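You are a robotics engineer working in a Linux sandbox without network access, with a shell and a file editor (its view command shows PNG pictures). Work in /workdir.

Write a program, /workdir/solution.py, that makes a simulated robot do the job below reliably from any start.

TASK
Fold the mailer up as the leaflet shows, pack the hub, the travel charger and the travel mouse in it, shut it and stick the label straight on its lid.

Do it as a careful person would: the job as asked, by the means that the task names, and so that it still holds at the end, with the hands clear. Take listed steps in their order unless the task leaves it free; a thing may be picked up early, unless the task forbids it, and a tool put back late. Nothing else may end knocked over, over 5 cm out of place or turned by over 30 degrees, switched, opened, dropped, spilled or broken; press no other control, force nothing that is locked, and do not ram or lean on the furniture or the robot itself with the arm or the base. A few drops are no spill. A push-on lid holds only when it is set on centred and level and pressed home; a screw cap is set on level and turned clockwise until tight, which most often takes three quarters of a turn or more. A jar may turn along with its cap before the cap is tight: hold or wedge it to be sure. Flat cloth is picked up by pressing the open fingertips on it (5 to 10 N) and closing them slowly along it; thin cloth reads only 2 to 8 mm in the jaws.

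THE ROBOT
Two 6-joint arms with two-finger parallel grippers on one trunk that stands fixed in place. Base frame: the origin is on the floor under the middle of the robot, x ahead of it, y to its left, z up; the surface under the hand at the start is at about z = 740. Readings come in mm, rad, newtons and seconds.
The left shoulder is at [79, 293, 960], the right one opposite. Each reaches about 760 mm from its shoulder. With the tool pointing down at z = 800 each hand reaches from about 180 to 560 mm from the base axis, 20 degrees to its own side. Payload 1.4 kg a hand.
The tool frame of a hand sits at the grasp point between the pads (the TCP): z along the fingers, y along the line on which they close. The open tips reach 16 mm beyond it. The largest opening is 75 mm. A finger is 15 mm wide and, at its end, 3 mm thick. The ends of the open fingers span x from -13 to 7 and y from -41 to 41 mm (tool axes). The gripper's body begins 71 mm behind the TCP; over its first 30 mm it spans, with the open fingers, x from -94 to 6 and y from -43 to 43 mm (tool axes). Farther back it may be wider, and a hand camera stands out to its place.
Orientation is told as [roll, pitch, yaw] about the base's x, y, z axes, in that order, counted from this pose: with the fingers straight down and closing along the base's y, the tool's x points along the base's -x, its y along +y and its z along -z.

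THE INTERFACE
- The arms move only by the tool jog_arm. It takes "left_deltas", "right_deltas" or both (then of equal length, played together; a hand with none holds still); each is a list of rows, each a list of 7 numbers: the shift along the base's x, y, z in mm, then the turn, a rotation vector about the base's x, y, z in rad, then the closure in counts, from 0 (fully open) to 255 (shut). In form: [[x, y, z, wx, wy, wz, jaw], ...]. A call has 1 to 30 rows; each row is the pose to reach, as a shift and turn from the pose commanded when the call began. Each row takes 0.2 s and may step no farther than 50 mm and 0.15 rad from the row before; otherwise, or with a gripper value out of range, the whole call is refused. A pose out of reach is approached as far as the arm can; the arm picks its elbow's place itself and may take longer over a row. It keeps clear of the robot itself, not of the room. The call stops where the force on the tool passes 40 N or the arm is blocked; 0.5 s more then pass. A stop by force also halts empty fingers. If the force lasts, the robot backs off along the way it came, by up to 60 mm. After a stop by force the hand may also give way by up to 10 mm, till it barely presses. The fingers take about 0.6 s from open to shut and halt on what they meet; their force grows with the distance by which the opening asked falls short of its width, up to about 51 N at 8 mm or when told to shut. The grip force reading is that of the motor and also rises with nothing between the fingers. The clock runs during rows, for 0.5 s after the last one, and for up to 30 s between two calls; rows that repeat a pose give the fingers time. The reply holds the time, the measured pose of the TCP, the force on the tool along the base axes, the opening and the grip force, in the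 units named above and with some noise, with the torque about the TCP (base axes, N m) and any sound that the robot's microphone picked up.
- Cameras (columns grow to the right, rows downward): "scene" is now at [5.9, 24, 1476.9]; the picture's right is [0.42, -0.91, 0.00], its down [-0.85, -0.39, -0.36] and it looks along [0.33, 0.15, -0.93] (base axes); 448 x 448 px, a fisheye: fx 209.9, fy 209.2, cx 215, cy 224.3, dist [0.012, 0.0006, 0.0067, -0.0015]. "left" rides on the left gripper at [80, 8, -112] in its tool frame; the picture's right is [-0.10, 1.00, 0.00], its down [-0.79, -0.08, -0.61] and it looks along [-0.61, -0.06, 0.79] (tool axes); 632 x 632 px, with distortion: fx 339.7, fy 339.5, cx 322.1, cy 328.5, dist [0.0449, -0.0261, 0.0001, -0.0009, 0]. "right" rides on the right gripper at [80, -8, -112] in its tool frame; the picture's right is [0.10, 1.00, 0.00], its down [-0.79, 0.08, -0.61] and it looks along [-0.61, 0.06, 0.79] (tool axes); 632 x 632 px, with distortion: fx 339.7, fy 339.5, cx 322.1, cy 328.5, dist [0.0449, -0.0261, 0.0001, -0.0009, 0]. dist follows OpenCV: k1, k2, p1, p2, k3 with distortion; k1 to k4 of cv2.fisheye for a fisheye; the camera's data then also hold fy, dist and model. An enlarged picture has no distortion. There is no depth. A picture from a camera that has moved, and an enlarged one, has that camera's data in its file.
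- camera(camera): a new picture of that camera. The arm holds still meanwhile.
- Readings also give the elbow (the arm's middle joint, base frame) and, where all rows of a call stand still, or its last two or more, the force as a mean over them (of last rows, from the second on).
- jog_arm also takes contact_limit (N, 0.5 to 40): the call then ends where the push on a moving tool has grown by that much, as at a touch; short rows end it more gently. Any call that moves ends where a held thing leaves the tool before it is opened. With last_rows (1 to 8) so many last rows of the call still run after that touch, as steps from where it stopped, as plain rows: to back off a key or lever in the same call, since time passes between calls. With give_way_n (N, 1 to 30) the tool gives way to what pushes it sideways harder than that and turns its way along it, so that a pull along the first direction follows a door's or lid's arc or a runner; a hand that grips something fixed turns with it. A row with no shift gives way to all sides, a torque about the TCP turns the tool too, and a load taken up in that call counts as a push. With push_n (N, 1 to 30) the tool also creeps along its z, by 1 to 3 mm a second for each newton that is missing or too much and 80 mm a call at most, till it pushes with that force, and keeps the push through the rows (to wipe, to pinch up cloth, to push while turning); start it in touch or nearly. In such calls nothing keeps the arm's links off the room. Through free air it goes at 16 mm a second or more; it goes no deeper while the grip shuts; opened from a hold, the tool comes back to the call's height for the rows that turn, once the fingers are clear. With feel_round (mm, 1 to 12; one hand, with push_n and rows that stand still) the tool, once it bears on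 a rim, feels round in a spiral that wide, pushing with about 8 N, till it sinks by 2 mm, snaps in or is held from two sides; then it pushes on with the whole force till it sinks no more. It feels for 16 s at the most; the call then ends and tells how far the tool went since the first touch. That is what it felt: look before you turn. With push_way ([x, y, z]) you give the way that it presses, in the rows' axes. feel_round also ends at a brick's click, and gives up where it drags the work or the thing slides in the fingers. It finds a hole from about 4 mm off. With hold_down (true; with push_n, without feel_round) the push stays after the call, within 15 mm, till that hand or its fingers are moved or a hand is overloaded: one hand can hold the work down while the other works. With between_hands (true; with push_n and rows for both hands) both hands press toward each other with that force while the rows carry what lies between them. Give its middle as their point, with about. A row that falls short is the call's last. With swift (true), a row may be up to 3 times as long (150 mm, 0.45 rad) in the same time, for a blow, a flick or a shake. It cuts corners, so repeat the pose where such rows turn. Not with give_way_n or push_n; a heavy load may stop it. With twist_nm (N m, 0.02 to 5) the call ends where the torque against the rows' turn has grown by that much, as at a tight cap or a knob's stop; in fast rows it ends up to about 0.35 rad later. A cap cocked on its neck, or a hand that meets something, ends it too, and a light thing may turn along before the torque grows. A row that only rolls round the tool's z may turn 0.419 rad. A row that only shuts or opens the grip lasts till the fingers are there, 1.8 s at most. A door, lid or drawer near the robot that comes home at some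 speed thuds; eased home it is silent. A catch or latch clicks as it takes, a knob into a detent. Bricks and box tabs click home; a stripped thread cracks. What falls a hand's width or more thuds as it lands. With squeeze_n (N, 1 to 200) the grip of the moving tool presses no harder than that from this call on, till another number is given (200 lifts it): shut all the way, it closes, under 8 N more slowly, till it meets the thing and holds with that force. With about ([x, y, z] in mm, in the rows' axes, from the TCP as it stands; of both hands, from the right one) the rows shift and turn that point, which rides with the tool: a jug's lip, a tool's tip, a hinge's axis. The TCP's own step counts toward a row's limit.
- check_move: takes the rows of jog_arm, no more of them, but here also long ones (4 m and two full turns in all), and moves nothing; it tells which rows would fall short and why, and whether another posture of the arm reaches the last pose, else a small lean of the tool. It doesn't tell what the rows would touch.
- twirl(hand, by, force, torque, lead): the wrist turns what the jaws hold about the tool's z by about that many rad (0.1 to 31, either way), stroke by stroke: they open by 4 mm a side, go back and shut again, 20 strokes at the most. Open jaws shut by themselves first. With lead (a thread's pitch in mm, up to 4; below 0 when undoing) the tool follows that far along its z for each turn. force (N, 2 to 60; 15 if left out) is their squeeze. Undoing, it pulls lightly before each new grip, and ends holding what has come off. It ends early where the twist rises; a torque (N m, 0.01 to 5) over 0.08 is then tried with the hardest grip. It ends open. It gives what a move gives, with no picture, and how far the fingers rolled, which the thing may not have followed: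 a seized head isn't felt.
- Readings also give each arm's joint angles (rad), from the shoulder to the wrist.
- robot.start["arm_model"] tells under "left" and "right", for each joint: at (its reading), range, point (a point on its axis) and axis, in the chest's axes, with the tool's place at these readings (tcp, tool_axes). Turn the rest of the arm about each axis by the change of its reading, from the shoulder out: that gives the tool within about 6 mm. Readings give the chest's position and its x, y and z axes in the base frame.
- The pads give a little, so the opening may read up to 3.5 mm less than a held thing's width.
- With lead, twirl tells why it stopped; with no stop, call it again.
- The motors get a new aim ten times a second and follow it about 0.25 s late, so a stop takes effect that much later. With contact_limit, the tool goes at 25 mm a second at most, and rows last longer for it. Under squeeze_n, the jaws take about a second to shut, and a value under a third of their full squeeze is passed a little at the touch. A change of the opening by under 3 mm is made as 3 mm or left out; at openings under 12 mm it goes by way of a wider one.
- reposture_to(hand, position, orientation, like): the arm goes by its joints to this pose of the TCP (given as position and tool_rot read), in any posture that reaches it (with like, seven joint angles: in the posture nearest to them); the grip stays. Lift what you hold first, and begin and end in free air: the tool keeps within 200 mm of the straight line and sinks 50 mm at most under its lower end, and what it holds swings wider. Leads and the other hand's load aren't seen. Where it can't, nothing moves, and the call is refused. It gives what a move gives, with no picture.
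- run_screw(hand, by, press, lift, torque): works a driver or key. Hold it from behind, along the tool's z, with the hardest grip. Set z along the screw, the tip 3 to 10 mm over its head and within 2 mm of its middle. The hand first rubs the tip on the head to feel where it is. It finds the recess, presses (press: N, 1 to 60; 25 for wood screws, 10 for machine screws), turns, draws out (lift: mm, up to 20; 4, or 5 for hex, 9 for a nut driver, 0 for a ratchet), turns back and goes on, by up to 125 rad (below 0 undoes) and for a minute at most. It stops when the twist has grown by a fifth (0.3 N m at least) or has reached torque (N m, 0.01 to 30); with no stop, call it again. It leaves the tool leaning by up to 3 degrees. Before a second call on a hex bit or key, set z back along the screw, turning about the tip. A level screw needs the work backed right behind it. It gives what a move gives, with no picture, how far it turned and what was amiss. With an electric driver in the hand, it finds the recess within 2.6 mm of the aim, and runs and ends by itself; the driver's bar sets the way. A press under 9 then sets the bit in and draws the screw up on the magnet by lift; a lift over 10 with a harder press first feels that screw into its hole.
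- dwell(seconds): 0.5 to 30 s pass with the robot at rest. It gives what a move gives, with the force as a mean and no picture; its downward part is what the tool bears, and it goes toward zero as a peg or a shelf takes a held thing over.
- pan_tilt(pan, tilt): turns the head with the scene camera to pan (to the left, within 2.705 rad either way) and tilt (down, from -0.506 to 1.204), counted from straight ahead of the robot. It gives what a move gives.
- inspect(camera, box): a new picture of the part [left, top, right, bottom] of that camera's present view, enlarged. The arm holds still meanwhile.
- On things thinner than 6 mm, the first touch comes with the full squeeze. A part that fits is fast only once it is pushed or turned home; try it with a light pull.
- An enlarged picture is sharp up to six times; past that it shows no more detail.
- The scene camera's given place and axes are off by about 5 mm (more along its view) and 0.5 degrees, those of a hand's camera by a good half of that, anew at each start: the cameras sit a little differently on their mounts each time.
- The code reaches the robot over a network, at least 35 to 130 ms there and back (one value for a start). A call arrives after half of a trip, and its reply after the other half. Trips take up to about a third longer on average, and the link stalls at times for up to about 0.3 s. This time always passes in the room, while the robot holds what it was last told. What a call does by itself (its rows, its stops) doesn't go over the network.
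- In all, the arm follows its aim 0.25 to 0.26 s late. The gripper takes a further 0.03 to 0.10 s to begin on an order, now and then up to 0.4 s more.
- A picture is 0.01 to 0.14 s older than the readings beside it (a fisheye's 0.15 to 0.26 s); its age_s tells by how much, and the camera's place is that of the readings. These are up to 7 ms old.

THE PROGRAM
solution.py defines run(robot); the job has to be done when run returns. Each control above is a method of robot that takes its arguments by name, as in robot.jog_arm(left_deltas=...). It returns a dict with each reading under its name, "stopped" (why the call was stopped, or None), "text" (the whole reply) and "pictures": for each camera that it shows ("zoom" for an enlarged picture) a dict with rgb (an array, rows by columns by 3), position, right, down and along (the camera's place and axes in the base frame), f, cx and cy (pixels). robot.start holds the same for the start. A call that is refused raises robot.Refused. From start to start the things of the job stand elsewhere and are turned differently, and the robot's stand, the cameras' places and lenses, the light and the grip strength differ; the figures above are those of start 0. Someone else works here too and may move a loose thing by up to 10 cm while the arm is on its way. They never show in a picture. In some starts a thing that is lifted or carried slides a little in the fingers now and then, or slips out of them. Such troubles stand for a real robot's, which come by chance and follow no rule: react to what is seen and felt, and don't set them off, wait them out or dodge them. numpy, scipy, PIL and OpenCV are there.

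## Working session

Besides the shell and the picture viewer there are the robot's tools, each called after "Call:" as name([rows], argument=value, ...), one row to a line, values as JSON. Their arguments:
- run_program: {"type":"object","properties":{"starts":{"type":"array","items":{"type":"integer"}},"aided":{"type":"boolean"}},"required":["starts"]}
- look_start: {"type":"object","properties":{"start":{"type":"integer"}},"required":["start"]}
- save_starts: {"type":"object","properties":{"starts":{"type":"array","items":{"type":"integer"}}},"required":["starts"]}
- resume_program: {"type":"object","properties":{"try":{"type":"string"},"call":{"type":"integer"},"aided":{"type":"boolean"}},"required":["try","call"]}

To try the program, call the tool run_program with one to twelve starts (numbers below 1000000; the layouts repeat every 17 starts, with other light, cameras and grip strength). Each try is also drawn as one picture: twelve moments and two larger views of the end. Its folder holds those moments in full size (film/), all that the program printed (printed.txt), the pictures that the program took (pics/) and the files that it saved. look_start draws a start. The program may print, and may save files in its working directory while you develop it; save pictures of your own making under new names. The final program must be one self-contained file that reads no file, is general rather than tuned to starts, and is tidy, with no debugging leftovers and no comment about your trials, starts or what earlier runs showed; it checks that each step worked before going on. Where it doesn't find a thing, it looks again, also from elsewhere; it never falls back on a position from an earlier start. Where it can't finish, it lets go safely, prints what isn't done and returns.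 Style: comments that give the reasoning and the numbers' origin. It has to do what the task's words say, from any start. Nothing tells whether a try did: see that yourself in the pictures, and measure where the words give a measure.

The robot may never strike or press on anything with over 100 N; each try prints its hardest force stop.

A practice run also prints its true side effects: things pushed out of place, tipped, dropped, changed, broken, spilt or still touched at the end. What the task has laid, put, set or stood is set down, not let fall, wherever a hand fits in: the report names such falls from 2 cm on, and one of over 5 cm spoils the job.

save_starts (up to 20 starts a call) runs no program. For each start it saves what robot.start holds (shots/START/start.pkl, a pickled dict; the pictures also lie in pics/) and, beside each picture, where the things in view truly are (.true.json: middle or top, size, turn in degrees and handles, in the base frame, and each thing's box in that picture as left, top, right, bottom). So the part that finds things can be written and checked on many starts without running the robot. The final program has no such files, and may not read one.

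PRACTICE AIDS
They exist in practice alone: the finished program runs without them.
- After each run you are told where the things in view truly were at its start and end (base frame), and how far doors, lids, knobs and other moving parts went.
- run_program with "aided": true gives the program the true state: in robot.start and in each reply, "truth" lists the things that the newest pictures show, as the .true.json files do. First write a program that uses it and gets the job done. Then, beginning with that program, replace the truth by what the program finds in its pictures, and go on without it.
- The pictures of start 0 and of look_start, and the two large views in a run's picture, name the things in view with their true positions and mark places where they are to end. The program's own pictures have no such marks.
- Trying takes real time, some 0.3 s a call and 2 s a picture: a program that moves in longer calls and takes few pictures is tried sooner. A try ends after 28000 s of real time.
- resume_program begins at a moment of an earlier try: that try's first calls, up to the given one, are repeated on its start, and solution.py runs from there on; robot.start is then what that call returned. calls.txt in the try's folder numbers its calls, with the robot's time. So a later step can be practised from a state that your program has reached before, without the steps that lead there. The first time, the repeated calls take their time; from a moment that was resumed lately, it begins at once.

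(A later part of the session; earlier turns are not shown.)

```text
truly, at the start (base frame, mm): mailer middle [440.0, -98.0, 741.0], turned 162.0 degrees; hub middle [528.0, 287.0, 748.0], turned 153.0 degrees; mailer inside top [439.0, -102.0, 743.0], turned 162.0 degrees; travel charger middle [486.0, -411.0, 751.0], turned 11.0 degrees; travel mouse middle [326.0, 215.0, 752.0], turned -22.0 degrees; label middle [600.0, -354.0, 815.0], turned -86.0 degrees; mailer right front ear middle [347.0, 20.0, 741.0], turned to -0.0 degrees (shut 90.0, open 0.0); mailer lid middle [388.0, -259.0, 741.0], turned to -0.0 degrees (shut 90.0, open 0.0); mailer right wall top middle [284.0, -48.0, 741.0], turned to 0.0 degrees (shut 90.0, open 0.0); mailer right inner wall middle [255.0, -38.0, 741.0], turned to 0.0 degrees (shut 90.0, open 0.0); mailer right outer wall middle [315.0, -58.0, 741.0], turned to -0.0 degrees (shut 90.0, open 0.0); mailer tuck flap middle [364.0, -335.0, 741.0], turned to -0.0 degrees (shut 90.0, open 0.0); mailer right lid wing middle [281.0, -225.0, 741.0], turned to 0.0 degrees (shut 90.0, open 0.0); mailer back wall middle [414.0, -180.0, 741.0], turned to -0.0 degrees (shut 90.0, open 0.0); mailer front wall middle [466.0, -18.0, 741.0], turned to 0.0 degrees (shut 90.0, open 0.0); mailer right back ear middle [296.0, -140.0, 741.0], turned to 0.0 degrees (shut 90.0, open 0.0)
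truly, at the end (base frame, mm): mailer middle [362.0, -2.0, 741.0], turned -79.0 degrees; label middle [365.0, -23.0, 801.0], turned -80.0 degrees; orange clip caddy middle [290.0, 350.0, 759.0], turned -84.0 degrees; mailer left wall top middle [343.0, 96.0, 799.0], turned to 81.5 degrees (shut 90.0, open 0.0); mailer right wall top middle [381.0, -101.0, 799.0], turned to 80.2 degrees (shut 90.0, open 0.0); mailer right front ear middle [350.0, -107.0, 769.0], turned to 89.5 degrees (shut 90.0, open 0.0); mailer left outer wall middle [342.0, 99.0, 770.0], turned to 89.6 degrees (shut 90.0, open 0.0); mailer left front ear middle [312.0, 90.0, 769.0], turned to 89.5 degrees (shut 90.0, open 0.0); mailer left lid wing middle [344.0, 88.0, 778.0], turned to 90.1 degrees (shut 90.0, open 0.0); mailer right outer wall middle [382.0, -104.0, 770.0], turned to 89.6 degrees (shut 90.0, open 0.0); mailer left inner wall middle [344.0, 92.0, 772.0], turned to 97.7 degrees (shut 90.0, open 0.0); mailer left back ear middle [374.0, 102.0, 768.0], turned to 89.5 degrees (shut 90.0, open 0.0); mailer right lid wing middle [379.0, -93.0, 778.0], turned to 89.9 degrees (shut 90.0, open 0.0); mailer right inner wall middle [381.0, -97.0, 772.0], turned to 99.0 degrees (shut 90.0, open 0.0)
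truly, parts that move: mailer right front ear turns from 90 (shut) to 0 (open) degrees: -0 at the start, -33.1 to 146.2 on the way, 89.5 at the end; mailer lid turns from 90 (shut) to 0 (open) degrees: -0 at the start, -24.4 to 88.3 on the way, 87.9 at the end; mailer right wall top turns from 90 (shut) to 0 (open) degrees: 0 at the start, -0.2 to 98.8 on the way, 80.2 at the end; mailer right inner wall turns from 90 (shut) to 0 (open) degrees: 0 at the start, 0 to 111.2 on the way, 99 at the end; mailer right outer wall turns from 90 (shut) to 0 (open) degrees: -0 at the start, -0 to 90.4 on the way, 89.6 at the end; mailer tuck flap turns from 90 (shut) to 0 (open) degrees: -0 at the start, -0.6 to 113 on the way, 91.6 at the end; mailer right lid wing turns from 90 (shut) to 0 (open) degrees: 0 at the start, -4 to 151.7 on the way, 89.9 at the end; mailer back wall turns from 90 (shut) to 0 (open) degrees: -0 at the start, -0.5 to 91.4 on the way, 91.3 at the end
The mailer is folded, packed, shut and labelled.

start 220: the program ran to its end; ended at 997 s after 603 calls; force stops 0; side effects: none; picture: runs/141_start220/film.png
truly, at the start (base frame, mm): mailer middle [478.0, -76.0, 741.0], turned -122.0 degrees; hub middle [546.0, 299.0, 748.0], turned -76.0 degrees; mailer inside top [482.0, -78.0, 743.0], turned -122.0 degrees; travel charger middle [448.0, -389.0, 751.0], turned 128.0 degrees; travel mouse middle [392.0, 235.0, 752.0], turned 4.0 degrees; label middle [644.0, -365.0, 815.0], turned -122.0 degrees; mailer front wall middle [406.0, -31.0, 741.0], turned to 0.0 degrees (shut 90.0, open 0.0); mailer left front ear middle [473.0, 74.0, 741.0], turned to -0.0 degrees (shut 90.0, open 0.0); mailer right front ear middle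 [341.0, -138.0, 741.0], turned to -0.0 degrees (shut 90.0, open 0.0); mailer left outer wall middle [548.0, 36.0, 741.0], turned to -0.0 degrees (shut 90.0, open 0.0); mailer left wall top middle [565.0, 63.0, 741.0], turned to 0.0 degrees (shut 90.0, open 0.0); mailer left inner wall middle [582.0, 90.0, 741.0], turned to 0.0 degrees (shut 90.0, open 0.0); orange clip caddy middle [390.0, 350.0, 759.0], turned -84.0 degrees; mailer right outer wall middle [408.0, -188.0, 741.0], turned to -0.0 degrees (shut 90.0, open 0.0); mailer right wall top middle [392.0, -215.0, 741.0], turned to 0.0 degrees (shut 90.0, open 0.0); mailer back wall middle [551.0, -121.0, 741.0], turned to -0.0 degrees (shut 90.0, open 0.0)
truly, at the end (base frame, mm): mailer middle [347.0, -9.0, 741.0], turned -88.0 degrees; travel charger middle [337.0, -53.0, 754.0], turned 91.0 degrees; label middle [343.0, -33.0, 801.0], turned -88.0 degrees; orange clip caddy middle [389.0, 350.0, 759.0], turned -84.0 degrees; mailer right wall top middle [350.0, -109.0, 799.0], turned to 80.3 degrees (shut 90.0, open 0.0); mailer right front ear middle [318.0, -110.0, 769.0], turned to 89.5 degrees (shut 90.0, open 0.0); mailer right outer wall middle [350.0, -113.0, 770.0], turned to 89.6 degrees (shut 90.0, open 0.0); mailer right lid wing middle [349.0, -101.0, 778.0], turned to 90.0 degrees (shut 90.0, open 0.0); mailer right inner wall middle [350.0, -106.0, 772.0], turned to 98.9 degrees (shut 90.0, open 0.0); mailer left wall top middle [344.0, 91.0, 799.0], turned to 80.7 degrees (shut 90.0, open 0.0); mailer left front ear middle [312.0, 90.0, 769.0], turned to 89.5 degrees (shut 90.0, open 0.0); mailer left outer wall middle [344.0, 94.0, 770.0], turned to 89.6 degrees (shut 90.0, open 0.0);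 mailer left inner wall middle [344.0, 87.0, 772.0], turned to 98.5 degrees (shut 90.0, open 0.0); mailer left lid wing middle [343.0, 82.0, 778.0], turned to 91.3 degrees (shut 90.0, open 0.0); mailer left back ear middle [375.0, 92.0, 768.0], turned to 89.5 degrees (shut 90.0, open 0.0)
truly, parts that move: mailer front wall turns from 90 (shut) to 0 (open) degrees: 0 at the start, -0.3 to 151.7 on the way, 89.1 at the end; mailer left front ear turns from 90 (shut) to 0 (open) degrees: -0 at the start, -40.2 to 156.7 on the way, 89.5 at the end; mailer right front ear turns from 90 (shut) to 0 (open) degrees: -0 at the start, -18.6 to 151.9 on the way, 89.5 at the end; mailer left outer wall turns from 90 (shut) to 0 (open) degrees: -0 at the start, -0 to 90.4 on the way, 89.6 at the end; mailer left wall top turns from 90 (shut) to 0 (open) degrees: 0 at the start, -0.2 to 99.2 on the way, 80.7 at the end; mailer left inner wall turns from 90 (shut) to 0 (open) degrees: 0 at the start, 0 to 106.6 on the way, 98.5 at the end; mailer right outer wall turns from 90 (shut) to 0 (open) degrees: -0 at the start, -0 to 90.5 on the way, 89.6 at the end; mailer right wall top turns from 90 (shut) to 0 (open) degrees: 0 at the start, -0.2 to 99.3 on the way, 80.3 at the end
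The mailer is folded, packed, shut and labelled.

start 221: the program ran to its end; ended at 1019 s after 639 calls; force stops 0; side effects: none; picture: runs/141_start221/film.png
truly, at the start (base frame, mm): mailer middle [472.0, 66.0, 741.0], turned 54.0 degrees; hub middle [414.0, 405.0, 748.0], turned -14.0 degrees; mailer inside top [469.0, 69.0, 743.0], turned 54.0 degrees; travel charger middle [306.0, -187.0, 751.0], turned -113.0 degrees; travel mouse middle [601.0, 321.0, 752.0], turned -124.0 degrees; label middle [531.0, -356.0, 815.0], turned -105.0 degrees; mailer tuck flap middle [272.0, 212.0, 741.0], turned to -0.0 degrees (shut 90.0, open 0.0); mailer left inner wall middle [358.0, -91.0, 741.0], turned to 0.0 degrees (shut 90.0, open 0.0); mailer lid middle [336.0, 165.0, 741.0], turned to -0.0 degrees (shut 90.0, open 0.0); mailer right lid wing middle [402.0, 257.0, 741.0], turned to 0.0 degrees (shut 90.0, open 0.0); mailer left wall top middle [376.0, -66.0, 741.0], turned to 0.0 degrees (shut 90.0, open 0.0); mailer left outer wall middle [395.0, -40.0, 741.0], turned to -0.0 degrees (shut 90.0, open 0.0); mailer back wall middle [404.0, 116.0, 741.0], turned to -0.0 degrees (shut 90.0, open 0.0); mailer left back ear middle [331.0, 15.0, 741.0], turned to 0.0 degrees (shut 90.0, open 0.0); mailer right back ear middle [478.0, 217.0, 741.0], turned to 0.0 degrees (shut 90.0, open 0.0); mailer left front ear middle [467.0, -84.0, 741.0], turned to -0.0 degrees (shut 90.0, open 0.0)
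truly, at the end (base frame, mm): mailer middle [368.0, -11.0, 741.0], turned -90.0 degrees; travel charger middle [356.0, -55.0, 754.0], turned -90.0 degrees; label middle [368.0, -33.0, 801.0], turned -89.0 degrees; orange clip caddy middle [290.0, 400.0, 759.0], turned -84.0 degrees; label feeder middle [554.0, -369.0, 777.0], turned -97.0 degrees; mailer right wall top middle [369.0, -111.0, 799.0], turned to 80.1 degrees (shut 90.0, open 0.0); mailer right front ear middle [337.0, -111.0, 769.0], turned to 89.5 degrees (shut 90.0, open 0.0); mailer right outer wall middle [369.0, -114.0, 770.0], turned to 89.6 degrees (shut 90.0, open 0.0); mailer right inner wall middle [369.0, -107.0, 772.0], turned to 99.1 degrees (shut 90.0, open 0.0); mailer right lid wing middle [368.0, -101.0, 778.0], turned to 95.0 degrees (shut 90.0, open 0.0); mailer left wall top middle [367.0, 89.0, 799.0], turned to 80.4 degrees (shut 90.0, open 0.0); mailer left front ear middle [335.0, 89.0, 769.0], turned to 89.5 degrees (shut 90.0, open 0.0); mailer left outer wall middle [367.0, 92.0, 770.0], turned to 89.6 degrees (shut 90.0, open 0.0); mailer left lid wing middle [366.0, 81.0, 778.0], turned to 89.1 degrees (shut 90.0, open 0.0)
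truly, parts that move: mailer tuck flap turns from 90 (shut) to 0 (open) degrees: -0 at the start, -0 to 112.3 on the way, 91.6 at the end; mailer left inner wall turns from 90 (shut) to 0 (open) degrees: 0 at the start, 0 to 112 on the way, 98.7 at the end; mailer lid turns from 90 (shut) to 0 (open) degrees: -0 at the start, -23.9 to 88.4 on the way, 87.9 at the end; mailer right lid wing turns from 90 (shut) to 0 (open) degrees: 0 at the start, -2 to 159.9 on the way, 95 at the end; mailer left wall top turns from 90 (shut) to 0 (open) degrees: 0 at the start, -0.2 to 98.7 on the way, 80.4 at the end; mailer left outer wall turns from 90 (shut) to 0 (open) degrees: -0 at the start, -0.1 to 90.5 on the way, 89.6 at the end; mailer back wall turns from 90 (shut) to 0 (open) degrees: -0 at the start, -3 to 91.4 on the way, 91.3 at the end; mailer left back ear turns from 90 (shut) to 0 (open) degrees: 0 at the start, -5.1 to 145.3 on the way, 89.5 at the end
The mailer is folded, packed, shut and labelled.
```

```bash
cd /workdir && cmp solution.py old/solution_ctx21b.py && ls runs/141_start215 && cat runs/141_start215/printed.txt && cat src/e_pack.py
```

```text
calls.txt
film
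film.png
pics
printed.txt
solution.py
Trying again, as the travel mouse is out of reach.
Trying again, as the travel mouse is out of reach.
Trying again, as the travel mouse is out of reach.
Stopped, as the travel mouse is out of reach. Not done: making room, opening the blank, the front and back walls, the first side wall, the second side wall, moving the tray, packing the hub, packing the travel charger, packing the travel mouse, the lid's flaps, shutting the lid, the label.


# ---------------------------------------------------------------- the goods

# For each thing: the hand that packs it, that hand's lean along it and roll about it, its heading in the
# box, and the places where it passes the rim, lands and is pushed to. Lean and roll keep the hand off the
# upright lid. The tuck flap needs 8 mm inside the front wall, and there are only 12 behind hub and charger
# and 15 behind the mouse; so these are pushed up against the back wall, with a few mm to spare for errors.
Berth = namedtuple("Berth", "side lean roll heading entry landing place")
BERTHS = {
    "hub": Berth(LEFT, 22, 18, -90, (12, -26), (32, -42), (33, -42)),
    "travel charger": Berth(RIGHT, 24, 0, 0, (-14, -40), (-26, -43), (-6, -43)),
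    "travel mouse": Berth(LEFT, 32, 0, 0, (0, 42), (0, 46), (10, 46))}
LANDING_ERRORS = np.array([(0, 0, 0), (-8, 0, 6), (-8, 0, -6), (8, 0, 0)])     # of a thing that is put aside
GRIP_HEIGHT = 3.0                   # of the fingers' lowest corner over what a thing lies on


def grasp(name, place, lean, skew=0.0, roll=0.0):
    """The pose of a hand that holds a thing across its width, leant along it and rolled about it."""
    height = GRIP_HEIGHT + 6 * sin(lean) + (LOOKS[name][1] + 16) / 2 * abs(sin(roll))
    return on_table(*place) @ pose([0, 0, height], about(UP, skew) @ about([1, 0, 0], roll) @ hand(0, lean))


def above(target):
    """From here the hand's camera sees a thing between the open fingers."""
    return pose(25 * UP) @ target @ pose([0, 0, -45])


class Packer(Mover):
    """Taking the goods up and setting them down."""

    def __init__(self, robot):
        super().__init__(robot)
        self.filled_without = {}        # for each thing, how much of the tray was filled before it went in
        self.fallen = set()             # the things that may stand on a narrow face

    def obstacles(self, name):
        """The map of heights round a thing, with the tray and its upright lid once they stand."""
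        tray = LID_Z * patch(placed(self.place, rectangle(-62, 62, -109, 109)))
        lid = 220.0 * patch(placed(self.place, rectangle(40, 62, -144, 144)))
        return np.maximum(self.heights_but(name), np.maximum(tray, lid) * bool(self.folds))

    def choose_grasp(self, name, place, packing):
        """(cost, arm, the thing's place with the heading that the hand takes, lean, skew, roll)."""
        heights, best = self.obstacles(name), (np.inf,)
        if packing:
            ways = [(0, BERTHS[name].side, BERTHS[name].lean, 0, 0)]
        else:
            # Far things can only be taken askew or rolled; they then turn as the jaws shut.
            skews = (0, 20, -20, 35, -35) if name == "hub" else (0, 15, -15)
            rolls = (0,) if name == "travel mouse" else (0, 10, -10)        # a raised finger slips off its dome
            ways = sorted((abs(lean - 20) / 5 + abs(skew) / 2 + abs(roll) + 60 * (side != BERTHS[name].side),
                           side, lean, skew, roll)
                          for side in SIDES for lean in (0, 20, 40) for skew in skews for roll in rolls)
        for cost, side, *way in ways:
            for flip in (0, 180) if cost < best[0] else ():
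                arm, turned = self.arms[side], place + [0, 0, flip]
                target = grasp(name, turned, *way)
                total = cost + 25 * (hindrance(arm, target, LOOKS[name][1] + 4, heights)
                                     + hindrance(arm, above(target), FULL_OPENING, heights))
                if total < best[0]:
                    best = (total, arm, turned, *way)
        return best

    def sight(self, arm, name):
        """Look at a thing with the hand's camera and correct its place. Returns False if it has been moved away."""
        picture, place = self.look_from(arm), self.things[name]
        ground = table_colour(picture, footprint(name, place, 22 + LOOKS[name][2] * 0.8))
        spots = place[:2] + np.mgrid[-24:25:4, -24:25:4].reshape(2, -1).T
        finds = [find_thing(picture, ground, look, spots, HAND_LENIENCE)
                 for look in (looks(name) if name in self.fallen else [LOOKS[name]])]
        score, found = max(finds, key=lambda find: find[0])
        trace(self, "sight", picture, name, score, None if found is None else found - place)
        if score < LIKELY or np.linalg.norm(found[:2] - place[:2]) > 22:
            return False
        # A small difference may come from the slanted view, so the head's view still counts for a third. A large
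        # one is the error of an arm at full stretch, which its own camera shares, so that is followed.
        off = np.r_[found[:2] - place[:2], wrap(found[2] - place[2], 180)]
        self.things[name] = place + off - np.clip(0.35 * off, -2, 2)
        return True

    def holds(self, arm, name):
        return abs(arm.gap - LOOKS[name][1]) < 8 or arm.laden and name in self.fallen

    def pick(self, name, packing):
        """Take a thing up. Returns the hand and its lean."""
        cost, *choice = self.choose_grasp(name, self.things[name], packing)
        self.expect(cost < np.inf, f"the {name} is out of reach")
        arm, place, lean, skew, roll = choice
        view = above(grasp(name, place, lean, skew, roll))
        joints = arm.posture(view)
        self.rise(arm)
        self.play({arm: arm.swing(arm.solve(pose(35 * UP) @ view, joints)[0], FULL_OPENING)})
        plan = arm.swing(joints)
        self.play({arm: plan + plan[-1:] * 2})
        self.settle(arm)
        if not self.sight(arm, name):
            raise Lost(place)
        place = np.r_[self.things[name][:2], place[2] + wrap(self.things[name][2] - place[2], 180)]
        target, opening = grasp(name, place, lean, skew, roll), min(FULL_OPENING, LOOKS[name][1] + 18 + abs(skew) / 2)
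        # Of the 9 mm that each finger has to spare, 4 are given up to keep off a near neighbour.
        room = distances(self.obstacles(name))[cells(carry(target, np.outer(SIDES, [0, opening / 2, 0])))].clip(4, 16)
        target = target @ pose([0, (room[0] - room[1]) / 3, 0])
        self.move(arm, [pose(30 * UP) @ target], 70, opening=opening)
        if self.lower(arm, target):
            self.move(arm, [target] * 6, opening=0, squeeze_n=25)
            trace(self, "gripped", arm)
            if self.holds(arm, name):
                self.move(arm, [pose(12 * UP) @ target, pose(25 * UP) @ target @ pose([0, 0, -25])], 70)
            if self.holds(arm, name):
                return arm, lean
        self.release(arm, opening, pose(35 * UP) @ target, above(target))
        raise Lost(place)

    def lower(self, arm, target):
        """Go down the last bit to a pose. Returns False where the thing, slid in the fingers, lands early."""
        for height in (7, 0):
            self.move(arm, [pose(height * UP) @ target], 40)
            if arm.tip[2, 3] - arm.aim[2, 3] > 6:
                self.move(arm, [arm.tip], 40)
                return False
        return True

    def release(self, arm, opening, *away):
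        self.move(arm, [arm.aim] * 3, opening=min(opening, FULL_OPENING), squeeze_n=200)
        self.move(arm, away, 100)

    def regain(self, name, near):
        """Find a thing that was lost near a place. Narrow faces are sought only there, as much else looks like them."""
        spots = self.spots[1][np.linalg.norm(self.spots[1] - near, axis=1) < 130]
        picture = self.look(grid(near[0] + np.array([-190, 190]), near[1] + np.array([-190, 190]), TABLE_Z))
        finds = [find_thing(picture, self.ground, look, spots) for look in looks(name)]
        trace(self, "note", "edge", picture, *finds)
        # From aslant the outlines can be much alike; in doubt, the jaws will tell.
        if any(score > max(LIKELY, 0.8 * finds[0][0]) for score, _ in finds[1:]):
            self.fallen.add(name)
            self.things[name] = max(finds, key=lambda find: find[0])[1]
        else:
            self.fallen.discard(name)
            self.seek(name)

    def set_aside(self, name, needed):
        """Have a thing lie flat outside the cells needed, turned so that it can be taken for packing."""
        for _ in range(5):
            place = self.things[name]
            if not (name in self.fallen or np.any(needed & patch(footprint(name, place)))
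                    or self.choose_grasp(name, place, True)[0] >= 30):
                return
            try:
                arm, lean = self.pick(name, False)
                place = self.things[name] = self.free_spot(name, arm, lean, needed)
                self.put_down(arm, name, lean)
            except Lost as lost:
                self.withdraw()
                self.regain(name, lost.place)
                continue
            self.seek(name)
            if np.linalg.norm(self.things[name][:2] - place[:2]) < 15 and arm.side == BERTHS[name].side:
                return

    def put_down(self, arm, name, lean):
        """Set a held thing on its place. One held on edge is tilted well past the 27 degrees at which it goes over."""
        on_edge, heights = arm.gap < LOOKS[name][1] - 8, self.obstacles(name)
        target = min((grasp(name, self.things[name], lean, 0, roll) for roll in ((45, -45) if on_edge else (0,))),
                     key=lambda target: hindrance(arm, target, FULL_OPENING, heights))
        self.bring(arm, target)
        self.move(arm, [pose(14 * UP) @ target], 70)
        self.lower(arm, target)
        self.release(arm, LOOKS[name][1] + 16, target @ pose([0, 0, -70]) if on_edge else pose(30 * UP) @ target)
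        trace(self, "put", arm)
        self.fallen.discard(name)

    def bring(self, arm, target):
        """Carry a thing to above a pose, no higher than what stands on the way asks for."""
        low = [arm.tip_at(step[0])[:3, 3] for step in arm.swing(arm.posture(pose(45 * UP) @ target))]
        height = max(45, 5 + cv2.dilate(self.heights, disc(50))[cells(low[2:-2] or low)].max())
        self.rise(arm, height=height + GRIP_HEIGHT)
        self.play({arm: arm.swing(arm.solve(pose(height * UP) @ target, arm.posture(pose(45 * UP) @ target))[0])})

    def free_spot(self, name, arm, lean, needed):
        packer, heights = self.arms[BERTHS[name].side], self.obstacles(name)
        spots = self.spots[0][::5]
        out = spots - packer.points[0, :2]
        places = np.concatenate([np.c_[spots, bearing(out.T) + turned] for turned in (0, 40, -40)])
        corners = placed(places, edge_points(footprint(name, (0, 0, 0)), 20)[0])
        room = np.min([distances(needed)[cells(corners)] - 12, distances(heights)[cells(corners)] - 30,
                       corners[..., 0] - self.edge - 25], axis=(0, 2))
        cost = np.linalg.norm(places[:, :2] - self.things[name][:2], axis=1) + 20 * np.maximum(0, -room)
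        reach = np.linalg.norm(places[:, :2] - arm.points[0, :2], axis=1)
        for place in places[np.argsort(cost + 1000 * (reach > 530))]:
            target = grasp(name, place, lean)
            if all(self.choose_grasp(name, place + off, True)[0] == 0 for off in LANDING_ERRORS) and not any(
                    hindrance(arm, at, FULL_OPENING, heights) for at in (target, pose(45 * UP) @ target)):
                return place
        raise Stuck(f"there is no room to put the {name} aside")

    def filled(self):
        """The area of what isn't card in the box, as far as the head sees over the front wall."""
        self.park(*self.arms.values())
        self.survey("lid")
        points = carry(self.box, grid(np.arange(-34, 51, 2), np.arange(-88, 89, 2), 19))
        picture = self.look(points)
        return 4 * np.sum(picture.sample(brownness(picture, self.ground), points) <= 0)

    def stow(self, name):
        """Bring a thing in over the side wall and set it on the tray's floor."""
        berth = BERTHS[name]

        def at(x, y, z):
            tilted = pose([x, y, CARD + z + LOOKS[name][1] / 2 * sin(berth.roll)],
                          about(UP, berth.heading) @ about([1, 0, 0], berth.roll))
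            return self.box @ tilted @ invert(on_table(0, 0, 0)) @ grasp(name, (0, 0, 0), berth.lean)
        arm, _ = self.pick(name, True)
        self.bring(arm, at(0, arm.side * 230, -CARD))
        self.survey("lid")
        over, entry, home = at(-20, berth.entry[1], 70), at(*berth.entry, 62), at(*berth.place, 0)
        self.move(arm, [at(0, arm.side * 200, 70), at(-20, arm.side * 150, 70), over, entry], 120)
        self.settle(arm)
        trace(self, "over", arm)
        if not self.holds(arm, name):
            raise Lost(arm.tip[:3, 3])
        self.move(arm, [at(*berth.entry, 40), at(*berth.landing, 26), at(*berth.landing, 14)], 40)
        self.lower(arm, blend(at(*berth.landing, 0), home, 0.5))
        self.move(arm, [pose((arm.aim - home)[:3, 3] * UP) @ home], 30)
        trace(self, "down", arm)
        self.release(arm, arm.gap + 9, at(*berth.place, 26), entry, pose(20 * UP) @ over)
        self.stand_by(arm)

    def pack(self, name):
        """Get a thing into the tray; if it is lost on the way, find it again."""
        near = None
        for _ in range(6):
            # The least that shows of a thing is the charger's 2000 square mm.
            if (area := self.filled()) > self.filled_without.setdefault(name, area) + 900:
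                del self.things[name]
                return
            if near is not None:
                self.regain(name, near)
            self.set_aside(name, patch(placed(self.place, rectangle(-110, 110, -170, 170))))
            try:
                self.stow(name)
                near = self.place[:2]
            except Lost as lost:
                self.withdraw()
                near = lost.place
        raise Stuck(f"the {name} doesn't get into the box")
```

View /workdir/runs/141_start215/film.png

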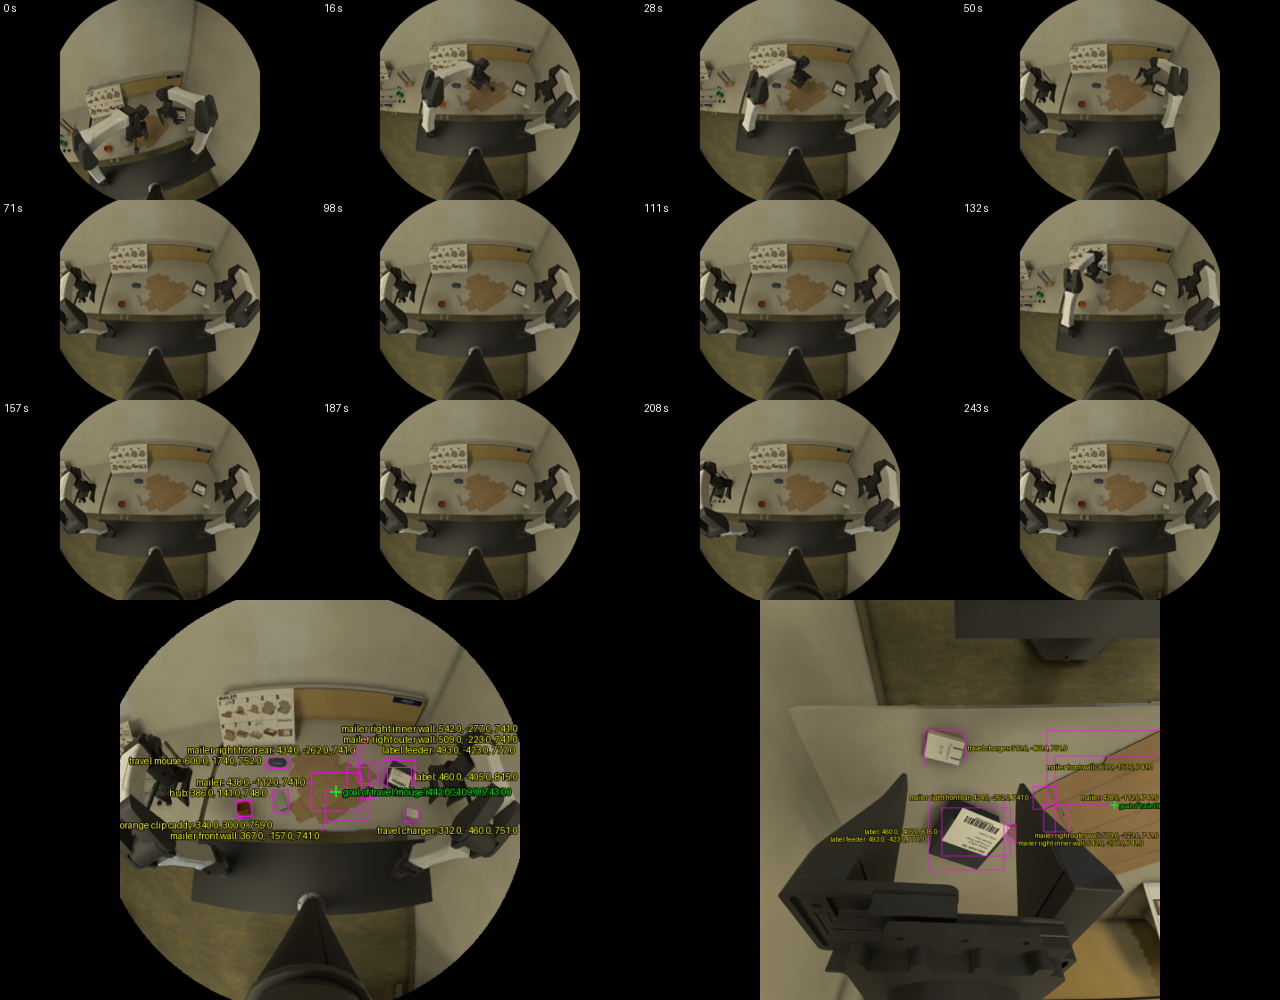

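```bash
cd /workdir && cat src/a_base.py src/c_arm.py
```

```text
"""Fold a roll-end mailer, pack three things in it, shut it and label it.

The order of work (see Job.steps):
1. The flat blank serves as a gauge: pictures of it give the errors of the cameras and of both arms.
2. The table is mapped. Each step is gone through in the mind, to choose a place for it where the
   arms have room, and goods that lie there are put aside.
3. The blank is dragged to the table's edge and opened, and walls, ears and double side walls are folded.
4. The goods are set into the tray, the lid's flaps are folded, and the lid is tucked in.
5. The label is peeled from its feeder, set straight in the air, laid on the lid and pressed on.
Each step is checked by picture, by the jaws' opening, by the arm's lag or by sound. One that has gone
wrong is begun again from how things then lie.

Lengths are mm and forces N. Angles are degrees, except joint angles and rotation vectors (rad).
"""
import copy
import re
from collections import namedtuple
from contextlib import suppress

import cv2
import numpy as np
from numpy.lib.stride_tricks import sliding_window_view
from scipy.ndimage import map_coordinates
from scipy.optimize import least_squares
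from scipy.spatial.distance import cdist
from scipy.spatial.transform import Rotation

TABLE_Z = 740.0
LEFT, RIGHT = 1, -1                 # a side is the sign of y on that side
SIDES = (LEFT, RIGHT)
UP = np.array([0.0, 0.0, 1.0])


class Stuck(Exception):
    """A step did not work."""


class Lost(Stuck):
    """A thing isn't in the hand that should have it; it is to be sought near a place."""

    def __init__(self, place):
        super().__init__("a thing isn't in the hand")
        self.place = np.array(place[:2])


# ---------------------------------------------------------------- geometry

def turn(vector):
    return cv2.Rodrigues(np.asarray(vector, float))[0]


def turn_vector(matrix):
    return Rotation.from_matrix(matrix).as_rotvec()


def about(axis, degrees):
    return turn(np.radians(degrees) * np.asarray(axis, float))


def pose(place, axes=np.eye(3)):
    out = np.eye(4)
    out[:3, :3], out[:3, 3] = axes, place
    return out


def invert(frame):
    return pose(-frame[:3, :3].T @ frame[:3, 3], frame[:3, :3].T)


def carry(frame, points):
    """Points given in a frame, in the frame that it is given in."""
    return np.asarray(points, float) @ frame[:3, :3].T + frame[:3, 3]


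def nudge(six):
    """The pose for a shift and a rotation vector."""
    return pose(six[:3], turn(six[3:6]))


def blend(a, b, share):
    swing = turn_vector(b[:3, :3] @ a[:3, :3].T)
    return pose(a[:3, 3] + share * (b[:3, 3] - a[:3, 3]), turn(share * swing) @ a[:3, :3])


def apart(a, b):
    """Distance (mm) and angle (rad) between two poses."""
    cosine = (np.sum(a[:3, :3] * b[:3, :3]) - 1) / 2
    return np.linalg.norm(a[:3, 3] - b[:3, 3]), np.arccos(np.clip(cosine, -1, 1))


def on_table(x, y, heading):
    return pose([x, y, TABLE_Z], about(UP, heading))


def unit(vector):
    vector = np.asarray(vector, float)
    return vector / (np.linalg.norm(vector, axis=-1, keepdims=True) + 1e-12)


def cos(degrees):
    return np.cos(np.radians(degrees))


def sin(degrees):
    return np.sin(np.radians(degrees))


def bearing(vector):
    return np.degrees(np.arctan2(vector[1], vector[0]))


def wrap(degrees, period=360):
    return (degrees + period / 2) % period - period / 2


def shift(place, goal):
    """From one place (x, y, heading) to another."""
    return np.array([goal[0] - place[0], goal[1] - place[1], wrap(goal[2] - place[2])])


def climb(score, ways):
    """The numbers near zero that score highest, sought along the ways in ever shorter steps."""
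    x = np.zeros(ways.shape[1])
    best = score(x)
    for step in (16, 8, 4, 2, 1, 0.5):
        before = None
        while before != best:
            before = best
            for way in np.r_[ways, -ways] * step:
                while (tried := score(x + way)) > best:
                    x, best = x + way, tried
    return x


# ---------------------------------------------------------------- pictures

class Picture:
    """A camera's picture with its lens, and the pose that the camera is believed to have had."""

    def __init__(self, data, frame=None):
        self.data, self.rgb = data, data["rgb"]
        axes = Rotation.from_matrix(np.c_[data["right"], data["down"], data["along"]])
        self.told = pose(data["position"], axes.as_matrix())
        self.frame = self.told if frame is None else frame

    def pixels(self, points, frame=None):
        data = self.data
        x, y, z = np.moveaxis(carry(invert(self.frame if frame is None else frame), points), -1, 0)
        k = data.get("dist")
        if data.get("model") == "fisheye":
            r = np.hypot(x, y) + 1e-9
            t = np.arctan2(r, z)
            scale = (t + k[0] * t ** 3 + k[1] * t ** 5 + k[2] * t ** 7 + k[3] * t ** 9) / r
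            a, b = x * scale, y * scale
        else:
            a, b = x / np.maximum(z, 1e-3), y / np.maximum(z, 1e-3)
            if k is not None:
                r2 = np.minimum(a * a + b * b, 2.2)     # the polynomial holds only up to the corners
                scale = 1 + k[0] * r2 + k[1] * r2 ** 2 + k[4] * r2 ** 3
                a, b = (a * scale + 2 * k[2] * a * b + k[3] * (r2 + 2 * a * a),
                        b * scale + k[2] * (r2 + 2 * b * b) + 2 * k[3] * a * b)
        # cx and cy count from a pixel's corner, array indices from its middle.
        return np.stack([data["cx"] - 0.5 + data["f"] * a,
                         data["cy"] - 0.5 + data.get("fy", data["f"]) * b], -1)

    def logs(self, blur=0.8):
        """Logarithms of red, green and blue: their differences don't depend on light or shade."""
        return np.log(cv2.GaussianBlur(self.rgb.astype(np.float32), (0, 0), blur) + 2)

    def sample(self, image, points):
        """The values of an image of this picture's size at points in the room; nan outside it."""
        at = self.pixels(points).astype(np.float32).reshape(-1, 2)
        rows = np.pad(at, ((0, 1024 - len(at) % 1024), (0, 0))).reshape(-1, 1024, 2)    # remap takes only grids
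        values = cv2.remap(image, rows, None, cv2.INTER_LINEAR, borderValue=(np.nan,) * 4)
        return values.reshape(rows.size // 2, -1)[:len(at)].reshape(np.shape(points)[:-1] + image.shape[2:])


# ---------------------------------------------------------------- the arms

JOINTS = [0, 1, 3, 4, 5, 6]         # the third of the seven readings is no joint
STRAIGHT_DOWN = np.diag([-1.0, 1.0, -1.0])
TIP = pose([0, 0, 16])              # poses of a hand are those of the point between its fingers' ends
WRIST = np.array([-44.0, 0.0, -256.0])      # from that point to the joint that tilts the hand
FULL_OPENING = 75.0
# Joint angles with the hand high up and outside the head camera's view of the table.
PARKED = np.array([-0.55, -0.05, 1.75, 1.40, 1.57, -0.5])
STRETCHED = 0.4                     # the elbow's least angle; at 0.24 the arm is straight, and only 2 mm longer
# N m for each rad that a joint lags behind its command, from pressing on the table.
STIFFNESS = np.array([300.0, 280.0, 250.0, 22.0, 15.0, 10.0])

# An arm's errors: the pose of its foot (6 numbers), the zero of each joint (6), the seat of its
# camera (6) and the sag of each joint (6, rad per N m). USUAL and SPREAD are what is expected.
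FOOT, ZERO, SEAT, SAG = (slice(i, i + 6) for i in range(0, 24, 6))
USUAL = np.r_[np.zeros(18), 0, 0.001, 0.0003, 0.007, 0.007, 0]
SPREAD = np.r_[15, 15, 10, 0.02, 0.02, 1e-6, 0.02, 0.02, 0.02, 0.06, 0.06, 0.06,
               3, 3, 4, 0.006, 0.006, 0.006, 1e-6, 0.0005, 0.0007, 0.002, 0.002, 1e-6]
PLAY = np.array([1.5, 0.5, 0.25, 0.3, 0.55, 0.4]) / 1000    # half the backlash of each gear
LINK_KG = np.array([1.47, 0.98, 0.47, 0.4, 0.6])            # rough; the sag is fitted against them


def hand(yaw=0.0, lean=0.0, toward=0.0):
    """Axes of a hand whose camera looks along yaw, leant so that its fingers point toward a bearing."""
    return about([sin(toward), -cos(toward), 0], lean) @ about(UP, yaw) @ STRAIGHT_DOWN


class Arm:
    """The model of one arm: where its fingertips truly are, and what to command to get them somewhere."""

    def __init__(self, start, side):
        self.side, self.name = side, "left" if side == LEFT else "right"
        model = start["arm_model"][self.name]
        chest = pose(start["chest position"], np.transpose(start["chest axes"]))
        self.zero = np.array(model["at"])[JOINTS]
        self.low, self.high = np.array(model["range"])[JOINTS].T + [[0.02], [-0.02]]
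        self.low[2] = STRETCHED
        self.points = carry(chest, np.array(model["point"])[JOINTS])
        self.axes = unit(np.array(model["axis"])[JOINTS] @ chest[:3, :3].T)
        self.tool = chest @ pose(model["tcp"], Rotation.from_matrix(np.transpose(model["tool_axes"])).as_matrix())
        self.errors = USUAL.copy()
        self.sightings = []
        self.finger_ends = []
        self.opening = FULL_OPENING
        self.read(start)
        self.mount = invert(self.reading) @ Picture(start["pictures"][self.name]).told
        self.goal = self.joints.copy()      # where the joints are meant to be ...
        self.push = np.zeros(3)             # ... the force meant for the fingertips there ...
        self.command = self.reading         # ... and the pose of the TCP that was asked for that
        self.trim = np.zeros(3)             # added to each command, for what the tool rests off it
        self.slack = np.zeros(6)            # how far each link trails its motor within the backlash
        self.give = 0.35                    # the rad by which a pose at a limit may be turned otherwise than asked

    def read(self, reply):
        turned = Rotation.from_euler("xyz", reply[self.name + "_tool_rot"]).as_matrix()
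        self.reading = pose(reply[self.name + "_position"], turned @ STRAIGHT_DOWN)
        self.gap = reply[self.name + "_opening"]
        self.force = np.array(reply.get(self.name + "_mean force", reply[self.name + "_ft_force"]))
        # The pose is read more finely than the joints are, so the joints are worked out from it.
        coarse = np.array(reply[self.name + "_joint angles"])[JOINTS]
        self.joints = self.solve(self.reading, coarse, lambda q: self.chain(q)[0], limited=False)[0]

    def chain(self, joints):
        """The TCP's pose as it would be read, and a point on and the direction of each joint's axis."""
        axes, place = np.eye(3), np.zeros(3)
        points, ways = np.empty((6, 3)), np.empty((6, 3))
        for i in range(6):
            points[i], ways[i] = axes @ self.points[i] + place, axes @ self.axes[i]
            axes = axes @ turn(self.axes[i] * (joints[i] - self.zero[i]))
            place = points[i] - axes @ self.points[i]
        return pose(place, axes) @ self.tool, points, ways

    def weight(self, joints):
        """The torque of the arm's own weight on each joint."""
        tool, points, ways = self.chain(joints)
        middles = np.r_[(points[1:4] + points[2:5]) / 2, points[5:], [carry(tool, [-44, 0, -90])]]
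        mass = np.cumsum(LINK_KG[::-1])[::-1, None]
        lever = np.cumsum((middles * LINK_KG[:, None])[::-1], 0)[::-1] - mass * points[1:]
        return np.r_[0, 0.00981 * (lever[:, 0] * ways[1:, 1] - lever[:, 1] * ways[1:, 0])]

    def tip_at(self, joints, errors=None):
        """Where the fingertips truly are when the joints read so."""
        errors = self.errors if errors is None else errors
        foot = pose(self.points[0]) @ nudge(errors[FOOT]) @ pose(-self.points[0])
        return foot @ self.chain(joints + errors[ZERO] + errors[SAG] * self.weight(joints))[0] @ TIP

    def camera_seat(self, errors=None):
        """The pose of the hand's camera, from the fingertips."""
        return invert(TIP) @ self.mount @ nudge((self.errors if errors is None else errors)[SEAT])

    @property
    def tip(self):
        return self.tip_at(self.joints - self.slack)

    @property
    def aim(self):
        return self.tip_at(self.goal)

    @property
    def laden(self):
        """Whether the jaws are shut on one of the goods, of which the thinnest measures 17 mm."""
        return self.opening == 0 and self.gap > 12

    def solve(self, target, joints, forward=None, limited=True, lever=200.0):
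        """Joint angles near the given ones for a pose, and by how much (mm) they miss it."""
        forward = forward or self.tip_at
        for _ in range(40):
            now = forward(joints)
            # A turn is weighed by a lever: as a rule the way from the wrist to the fingers.
            miss = np.r_[target[:3, 3] - now[:3, 3], lever * turn_vector(target[:3, :3] @ now[:3, :3].T)]
            if miss @ miss < 0.002:
                break
            tool, points, ways = self.chain(joints)
            slopes = np.c_[np.cross(ways, tool[:3, 3] - points), lever * ways]
            for _ in range(3):          # a joint that would pass its limit is left out
                step = np.linalg.solve(slopes @ slopes.T + 25 * np.eye(6), slopes @ miss)
                held = limited & np.where(step < 0, joints <= self.low, joints >= self.high) & (step != 0)
                if not held.any():
                    break
                slopes[held] = 0
            if abs(step).max() < 2e-5:
                break
            joints = joints + step * min(1, 0.4 / abs(step).max())
            if limited:
                joints = np.clip(joints, self.low, self.high)
        return joints, np.linalg.norm(miss)

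    def reach(self, target, joints):
        """The same for a move: where the pose lies a little past a joint's limit, at least its place is kept."""
        joints, miss = self.solve(target, joints)
        if miss > 1 and self.give:
            near = self.solve(target, joints, lever=15.0)[0]
            far, wide = apart(target, self.tip_at(near))
            if wide < self.give:
                return near, far
        return joints, miss

    def posture(self, target):
        """Joint angles for a pose with the elbow up and the wrist unflipped, or None if out of reach."""
        way = target[:2, 3] - self.points[0, :2]
        seed = np.array([-self.side * np.arctan2(way[1], way[0]), 0.6, 1.6, 0.8, 1.57, 0.0])
        joints, miss = self.reach(target, seed)
        return joints if miss < 1 else None

    def leeway(self, joints):
        """How far the joint nearest to a limit is from it. The last of the elbow's stretch gives little reach."""
        return np.minimum((joints - self.low) * [1, 1, 0.2, 1, 1, 1], self.high - joints).min()

    def asked(self, joints, push):
        """The pose to command so that the soft joints press with that force where they are stopped."""
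        tool, points, ways = self.chain(joints)
        torques = np.cross(ways, (tool @ TIP)[:3, 3] - points) @ push / 1000
        return pose(self.trim) @ self.chain(np.clip(joints + torques / STIFFNESS, self.low, self.high))[0]

    def row(self, to, opening):
        """The row of jog_arm for a pose of the TCP and an opening."""
        swing = turn_vector(to[:3, :3] @ self.command[:3, :3].T)
        return np.r_[(to - self.command)[:3, 3], swing, np.clip(255 * (1 - opening / FULL_OPENING), 0, 255)].tolist()

    # A plan is a list of steps (joints, push, opening), one for each 0.2 s.

    def along(self, poses, speed=100.0, push=(0, 0, 0), opening=None):
        """Plan straight lines through the poses at a speed (mm/s); push and opening may be one for each."""
        pushes = np.broadcast_to(np.asarray(push, float), (len(poses), 3))
        openings = np.broadcast_to(self.opening if opening is None else opening, len(poses))
        plan, joints, last = [], self.goal, (self.aim, self.push, self.opening)
        for now in zip(poses, pushes, openings):
            far, wide = apart(last[0], now[0])
            # A push grows by 3 N a step at most, so that it doesn't come as a blow.
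            count = int(np.ceil(max(max(far, 200 * wide) / (0.2 * speed), np.linalg.norm(now[1] - last[1]) / 3, 1)))
            for share in np.arange(1, count + 1) / count:
                joints, miss = self.reach(blend(last[0], now[0], share), joints)
                if miss > 6:
                    raise Stuck(f"the {self.name} hand can't reach {np.round(now[0][:3, 3])}")
                plan.append((joints, last[1] + share * (now[1] - last[1]), last[2] + share * (now[2] - last[2])))
            last = now
        return plan

    def swing(self, joints, opening=None):
        """Plan a move through free air by the joints."""
        if joints is None:
            raise Stuck(f"a place is out of the {self.name} hand's reach")
        count = int(np.ceil(abs(joints - self.goal).max() / 0.12)) + 1
        opening = self.opening if opening is None else opening
        return [(self.goal + (joints - self.goal) * i / count, np.zeros(3), opening) for i in range(1, count + 1)]


def shorten(steps):
    """Divide steps {arm: (pose, opening)} so that none is longer than a row may be: 50 mm and 0.15 rad."""
    out, last = [], {arm: arm.command for arm in steps[0]}
    for step in steps:
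        parts = int(max(max(np.divide(apart(last[arm], step[arm][0]), (48, 0.145))) for arm in step)) + 1
        out += [{arm: (blend(last[arm], to, (k + 1) / parts), opening) for arm, (to, opening) in step.items()}
                for k in range(parts)]
        last = {arm: step[arm][0] for arm in step}
    return out


def harmless(stopped, heard):
    """Whether a move may go on, given why its last call was stopped and the text of all its calls."""
    if not stopped:
        # A push is asked for as a pose beyond the work, so it may fall a little short without harm.
        misses = [float(miss) for miss in re.findall(r"short by ([\d.]+) mm", heard)]
        return len(misses) < 20 and max(misses, default=0) < 25
    if "left the tool" in stopped:      # card that gives way between the jaws is taken for a dropped thing
        return heard.count("left the tool") < 9
    # Card that lands on its edge makes the force peak for a moment. What is truly in the way stops the hand again.
    return "passed its limit" in stopped and heard.count("passed its limit") < 2


class Rig:
    """The robot, with the errors of its arms and cameras taken out."""

    def __init__(self, robot):
        self.robot = robot
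        self.arms = {side: Arm(robot.start, side) for side in SIDES}
        self.reply = robot.start
        self.head = None                # the head camera's whole picture; the head then stays put

    def note(self, reply):
        self.reply = reply
        for arm in self.arms.values():
            arm.read(reply)
        return reply

    def anchor(self, arm):
        """Command the pose that the arm is in, as rows count from the command. Returns what was heard meanwhile."""
        turned = Rotation.from_matrix(arm.reading[:3, :3] @ STRAIGHT_DOWN).as_euler("xyz")
        arm.command = arm.reading
        try:
            return self.note(self.robot.reposture_to(hand=arm.name, position=arm.command[:3, 3].tolist(),
                                                     orientation=turned.tolist(),
                                                     like=self.reply[arm.name + "_joint angles"]))["text"]
        except self.robot.Refused:
            return ""                   # the reading is within a millimetre or two of the command

    def play(self, plans, **options):
        """Run the plans {arm: plan} together. Returns what was heard meanwhile."""
        plans = {arm: plans.get(arm, [(arm.goal, arm.push, arm.opening)]) for arm in self.arms.values()}
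        steps = [{} for _ in range(max(len(plan) for plan in plans.values()))]
        carrying = [arm for arm, plan in plans.items() if arm.laden and plan[-1][2] == 0]
        for arm, plan in plans.items():
            for i, step in enumerate(steps):
                joints, arm.push, arm.opening = plan[min(i, len(plan) - 1)]
                arm.slack, arm.goal = np.clip(arm.slack + joints - arm.goal, -PLAY, PLAY), joints
                step[arm] = arm.asked(joints, arm.push), arm.opening
        heard = ""
        while steps:
            steps = shorten(steps)
            reply = self.note(self.robot.jog_arm(
                **{arm.name + "_deltas": [arm.row(*step[arm]) for step in steps[:30]] for arm in plans}, **options))
            heard, stopped = heard + reply["text"], reply["stopped"]
            # A call ends with the row in which it is stopped or falls short.
            row = re.search(r"(?:stopped in|as the arm can:) row (\d+)", reply["text"])
            done = int(row[1]) if row else len(steps[:30])
            for arm in plans:
                arm.command = steps[done - 1][arm][0]
                if stopped or arm.name + " hand out of reach" in reply["text"]:
                    heard += self.anchor(arm)
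            emptied = [arm for arm in carrying if "left the tool" in heard and not arm.laden]
            if emptied or not harmless(stopped, heard):
                for arm in plans:
                    arm.goal, arm.push = arm.joints.copy(), np.zeros(3)
                if emptied:
                    raise Lost(emptied[0].tip[:3, 3])
                raise Stuck(f"a move ended early ({(stopped or 'out of reach').split(' (the')[0]})")
            steps = steps[done - bool(stopped):]
        return heard

    def move(self, arm, poses, speed=100.0, push=(0, 0, 0), opening=None, **options):
        return self.play({arm: arm.along(poses, speed, push, opening)}, **options)

    def settle(self, *arms):
        """In free air, take out what the hands have come to rest off their aims."""
        for _ in range(2):
            off = {arm: arm.aim[:3, 3] - arm.tip[:3, 3] for arm in arms}
            arms = [arm for arm in arms if np.linalg.norm(off[arm]) > 1.2]
            for arm in arms:
                arm.trim = np.clip(arm.trim + 0.8 * off[arm], -12, 12)
            if arms:
                self.play({arm: arm.along([arm.aim]) * 2 for arm in arms})

    def rest(self, seconds=0.5):
        self.note(self.robot.dwell(seconds=seconds))

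    def aim_head(self, pan=0.0, tilt=1.1):
        self.note(self.robot.pan_tilt(pan=pan, tilt=tilt))
        self.rest()
        self.head = Picture(self.robot.camera(camera="scene")["pictures"]["scene"])

    def look(self, points):
        """An enlarged picture from the head that takes in the points."""
        at = self.head.pixels(points).reshape(-1, 2)
        size = self.head.rgb.shape[0]
        half = min(max(np.ptp(at, axis=0).max() / 2 + 2, 20), size / 2)
        middle = np.clip((at.min(0) + at.max(0)) / 2, half, size - half)
        box = [int(v) for v in np.r_[middle - half, middle + half].round()]
        return Picture(self.robot.inspect(camera="scene", box=box)["pictures"]["zoom"], self.head.frame)

    def look_from(self, arm):
        data = self.robot.camera(camera=arm.name)["pictures"][arm.name]
        return Picture(data, arm.tip @ arm.camera_seat())
```

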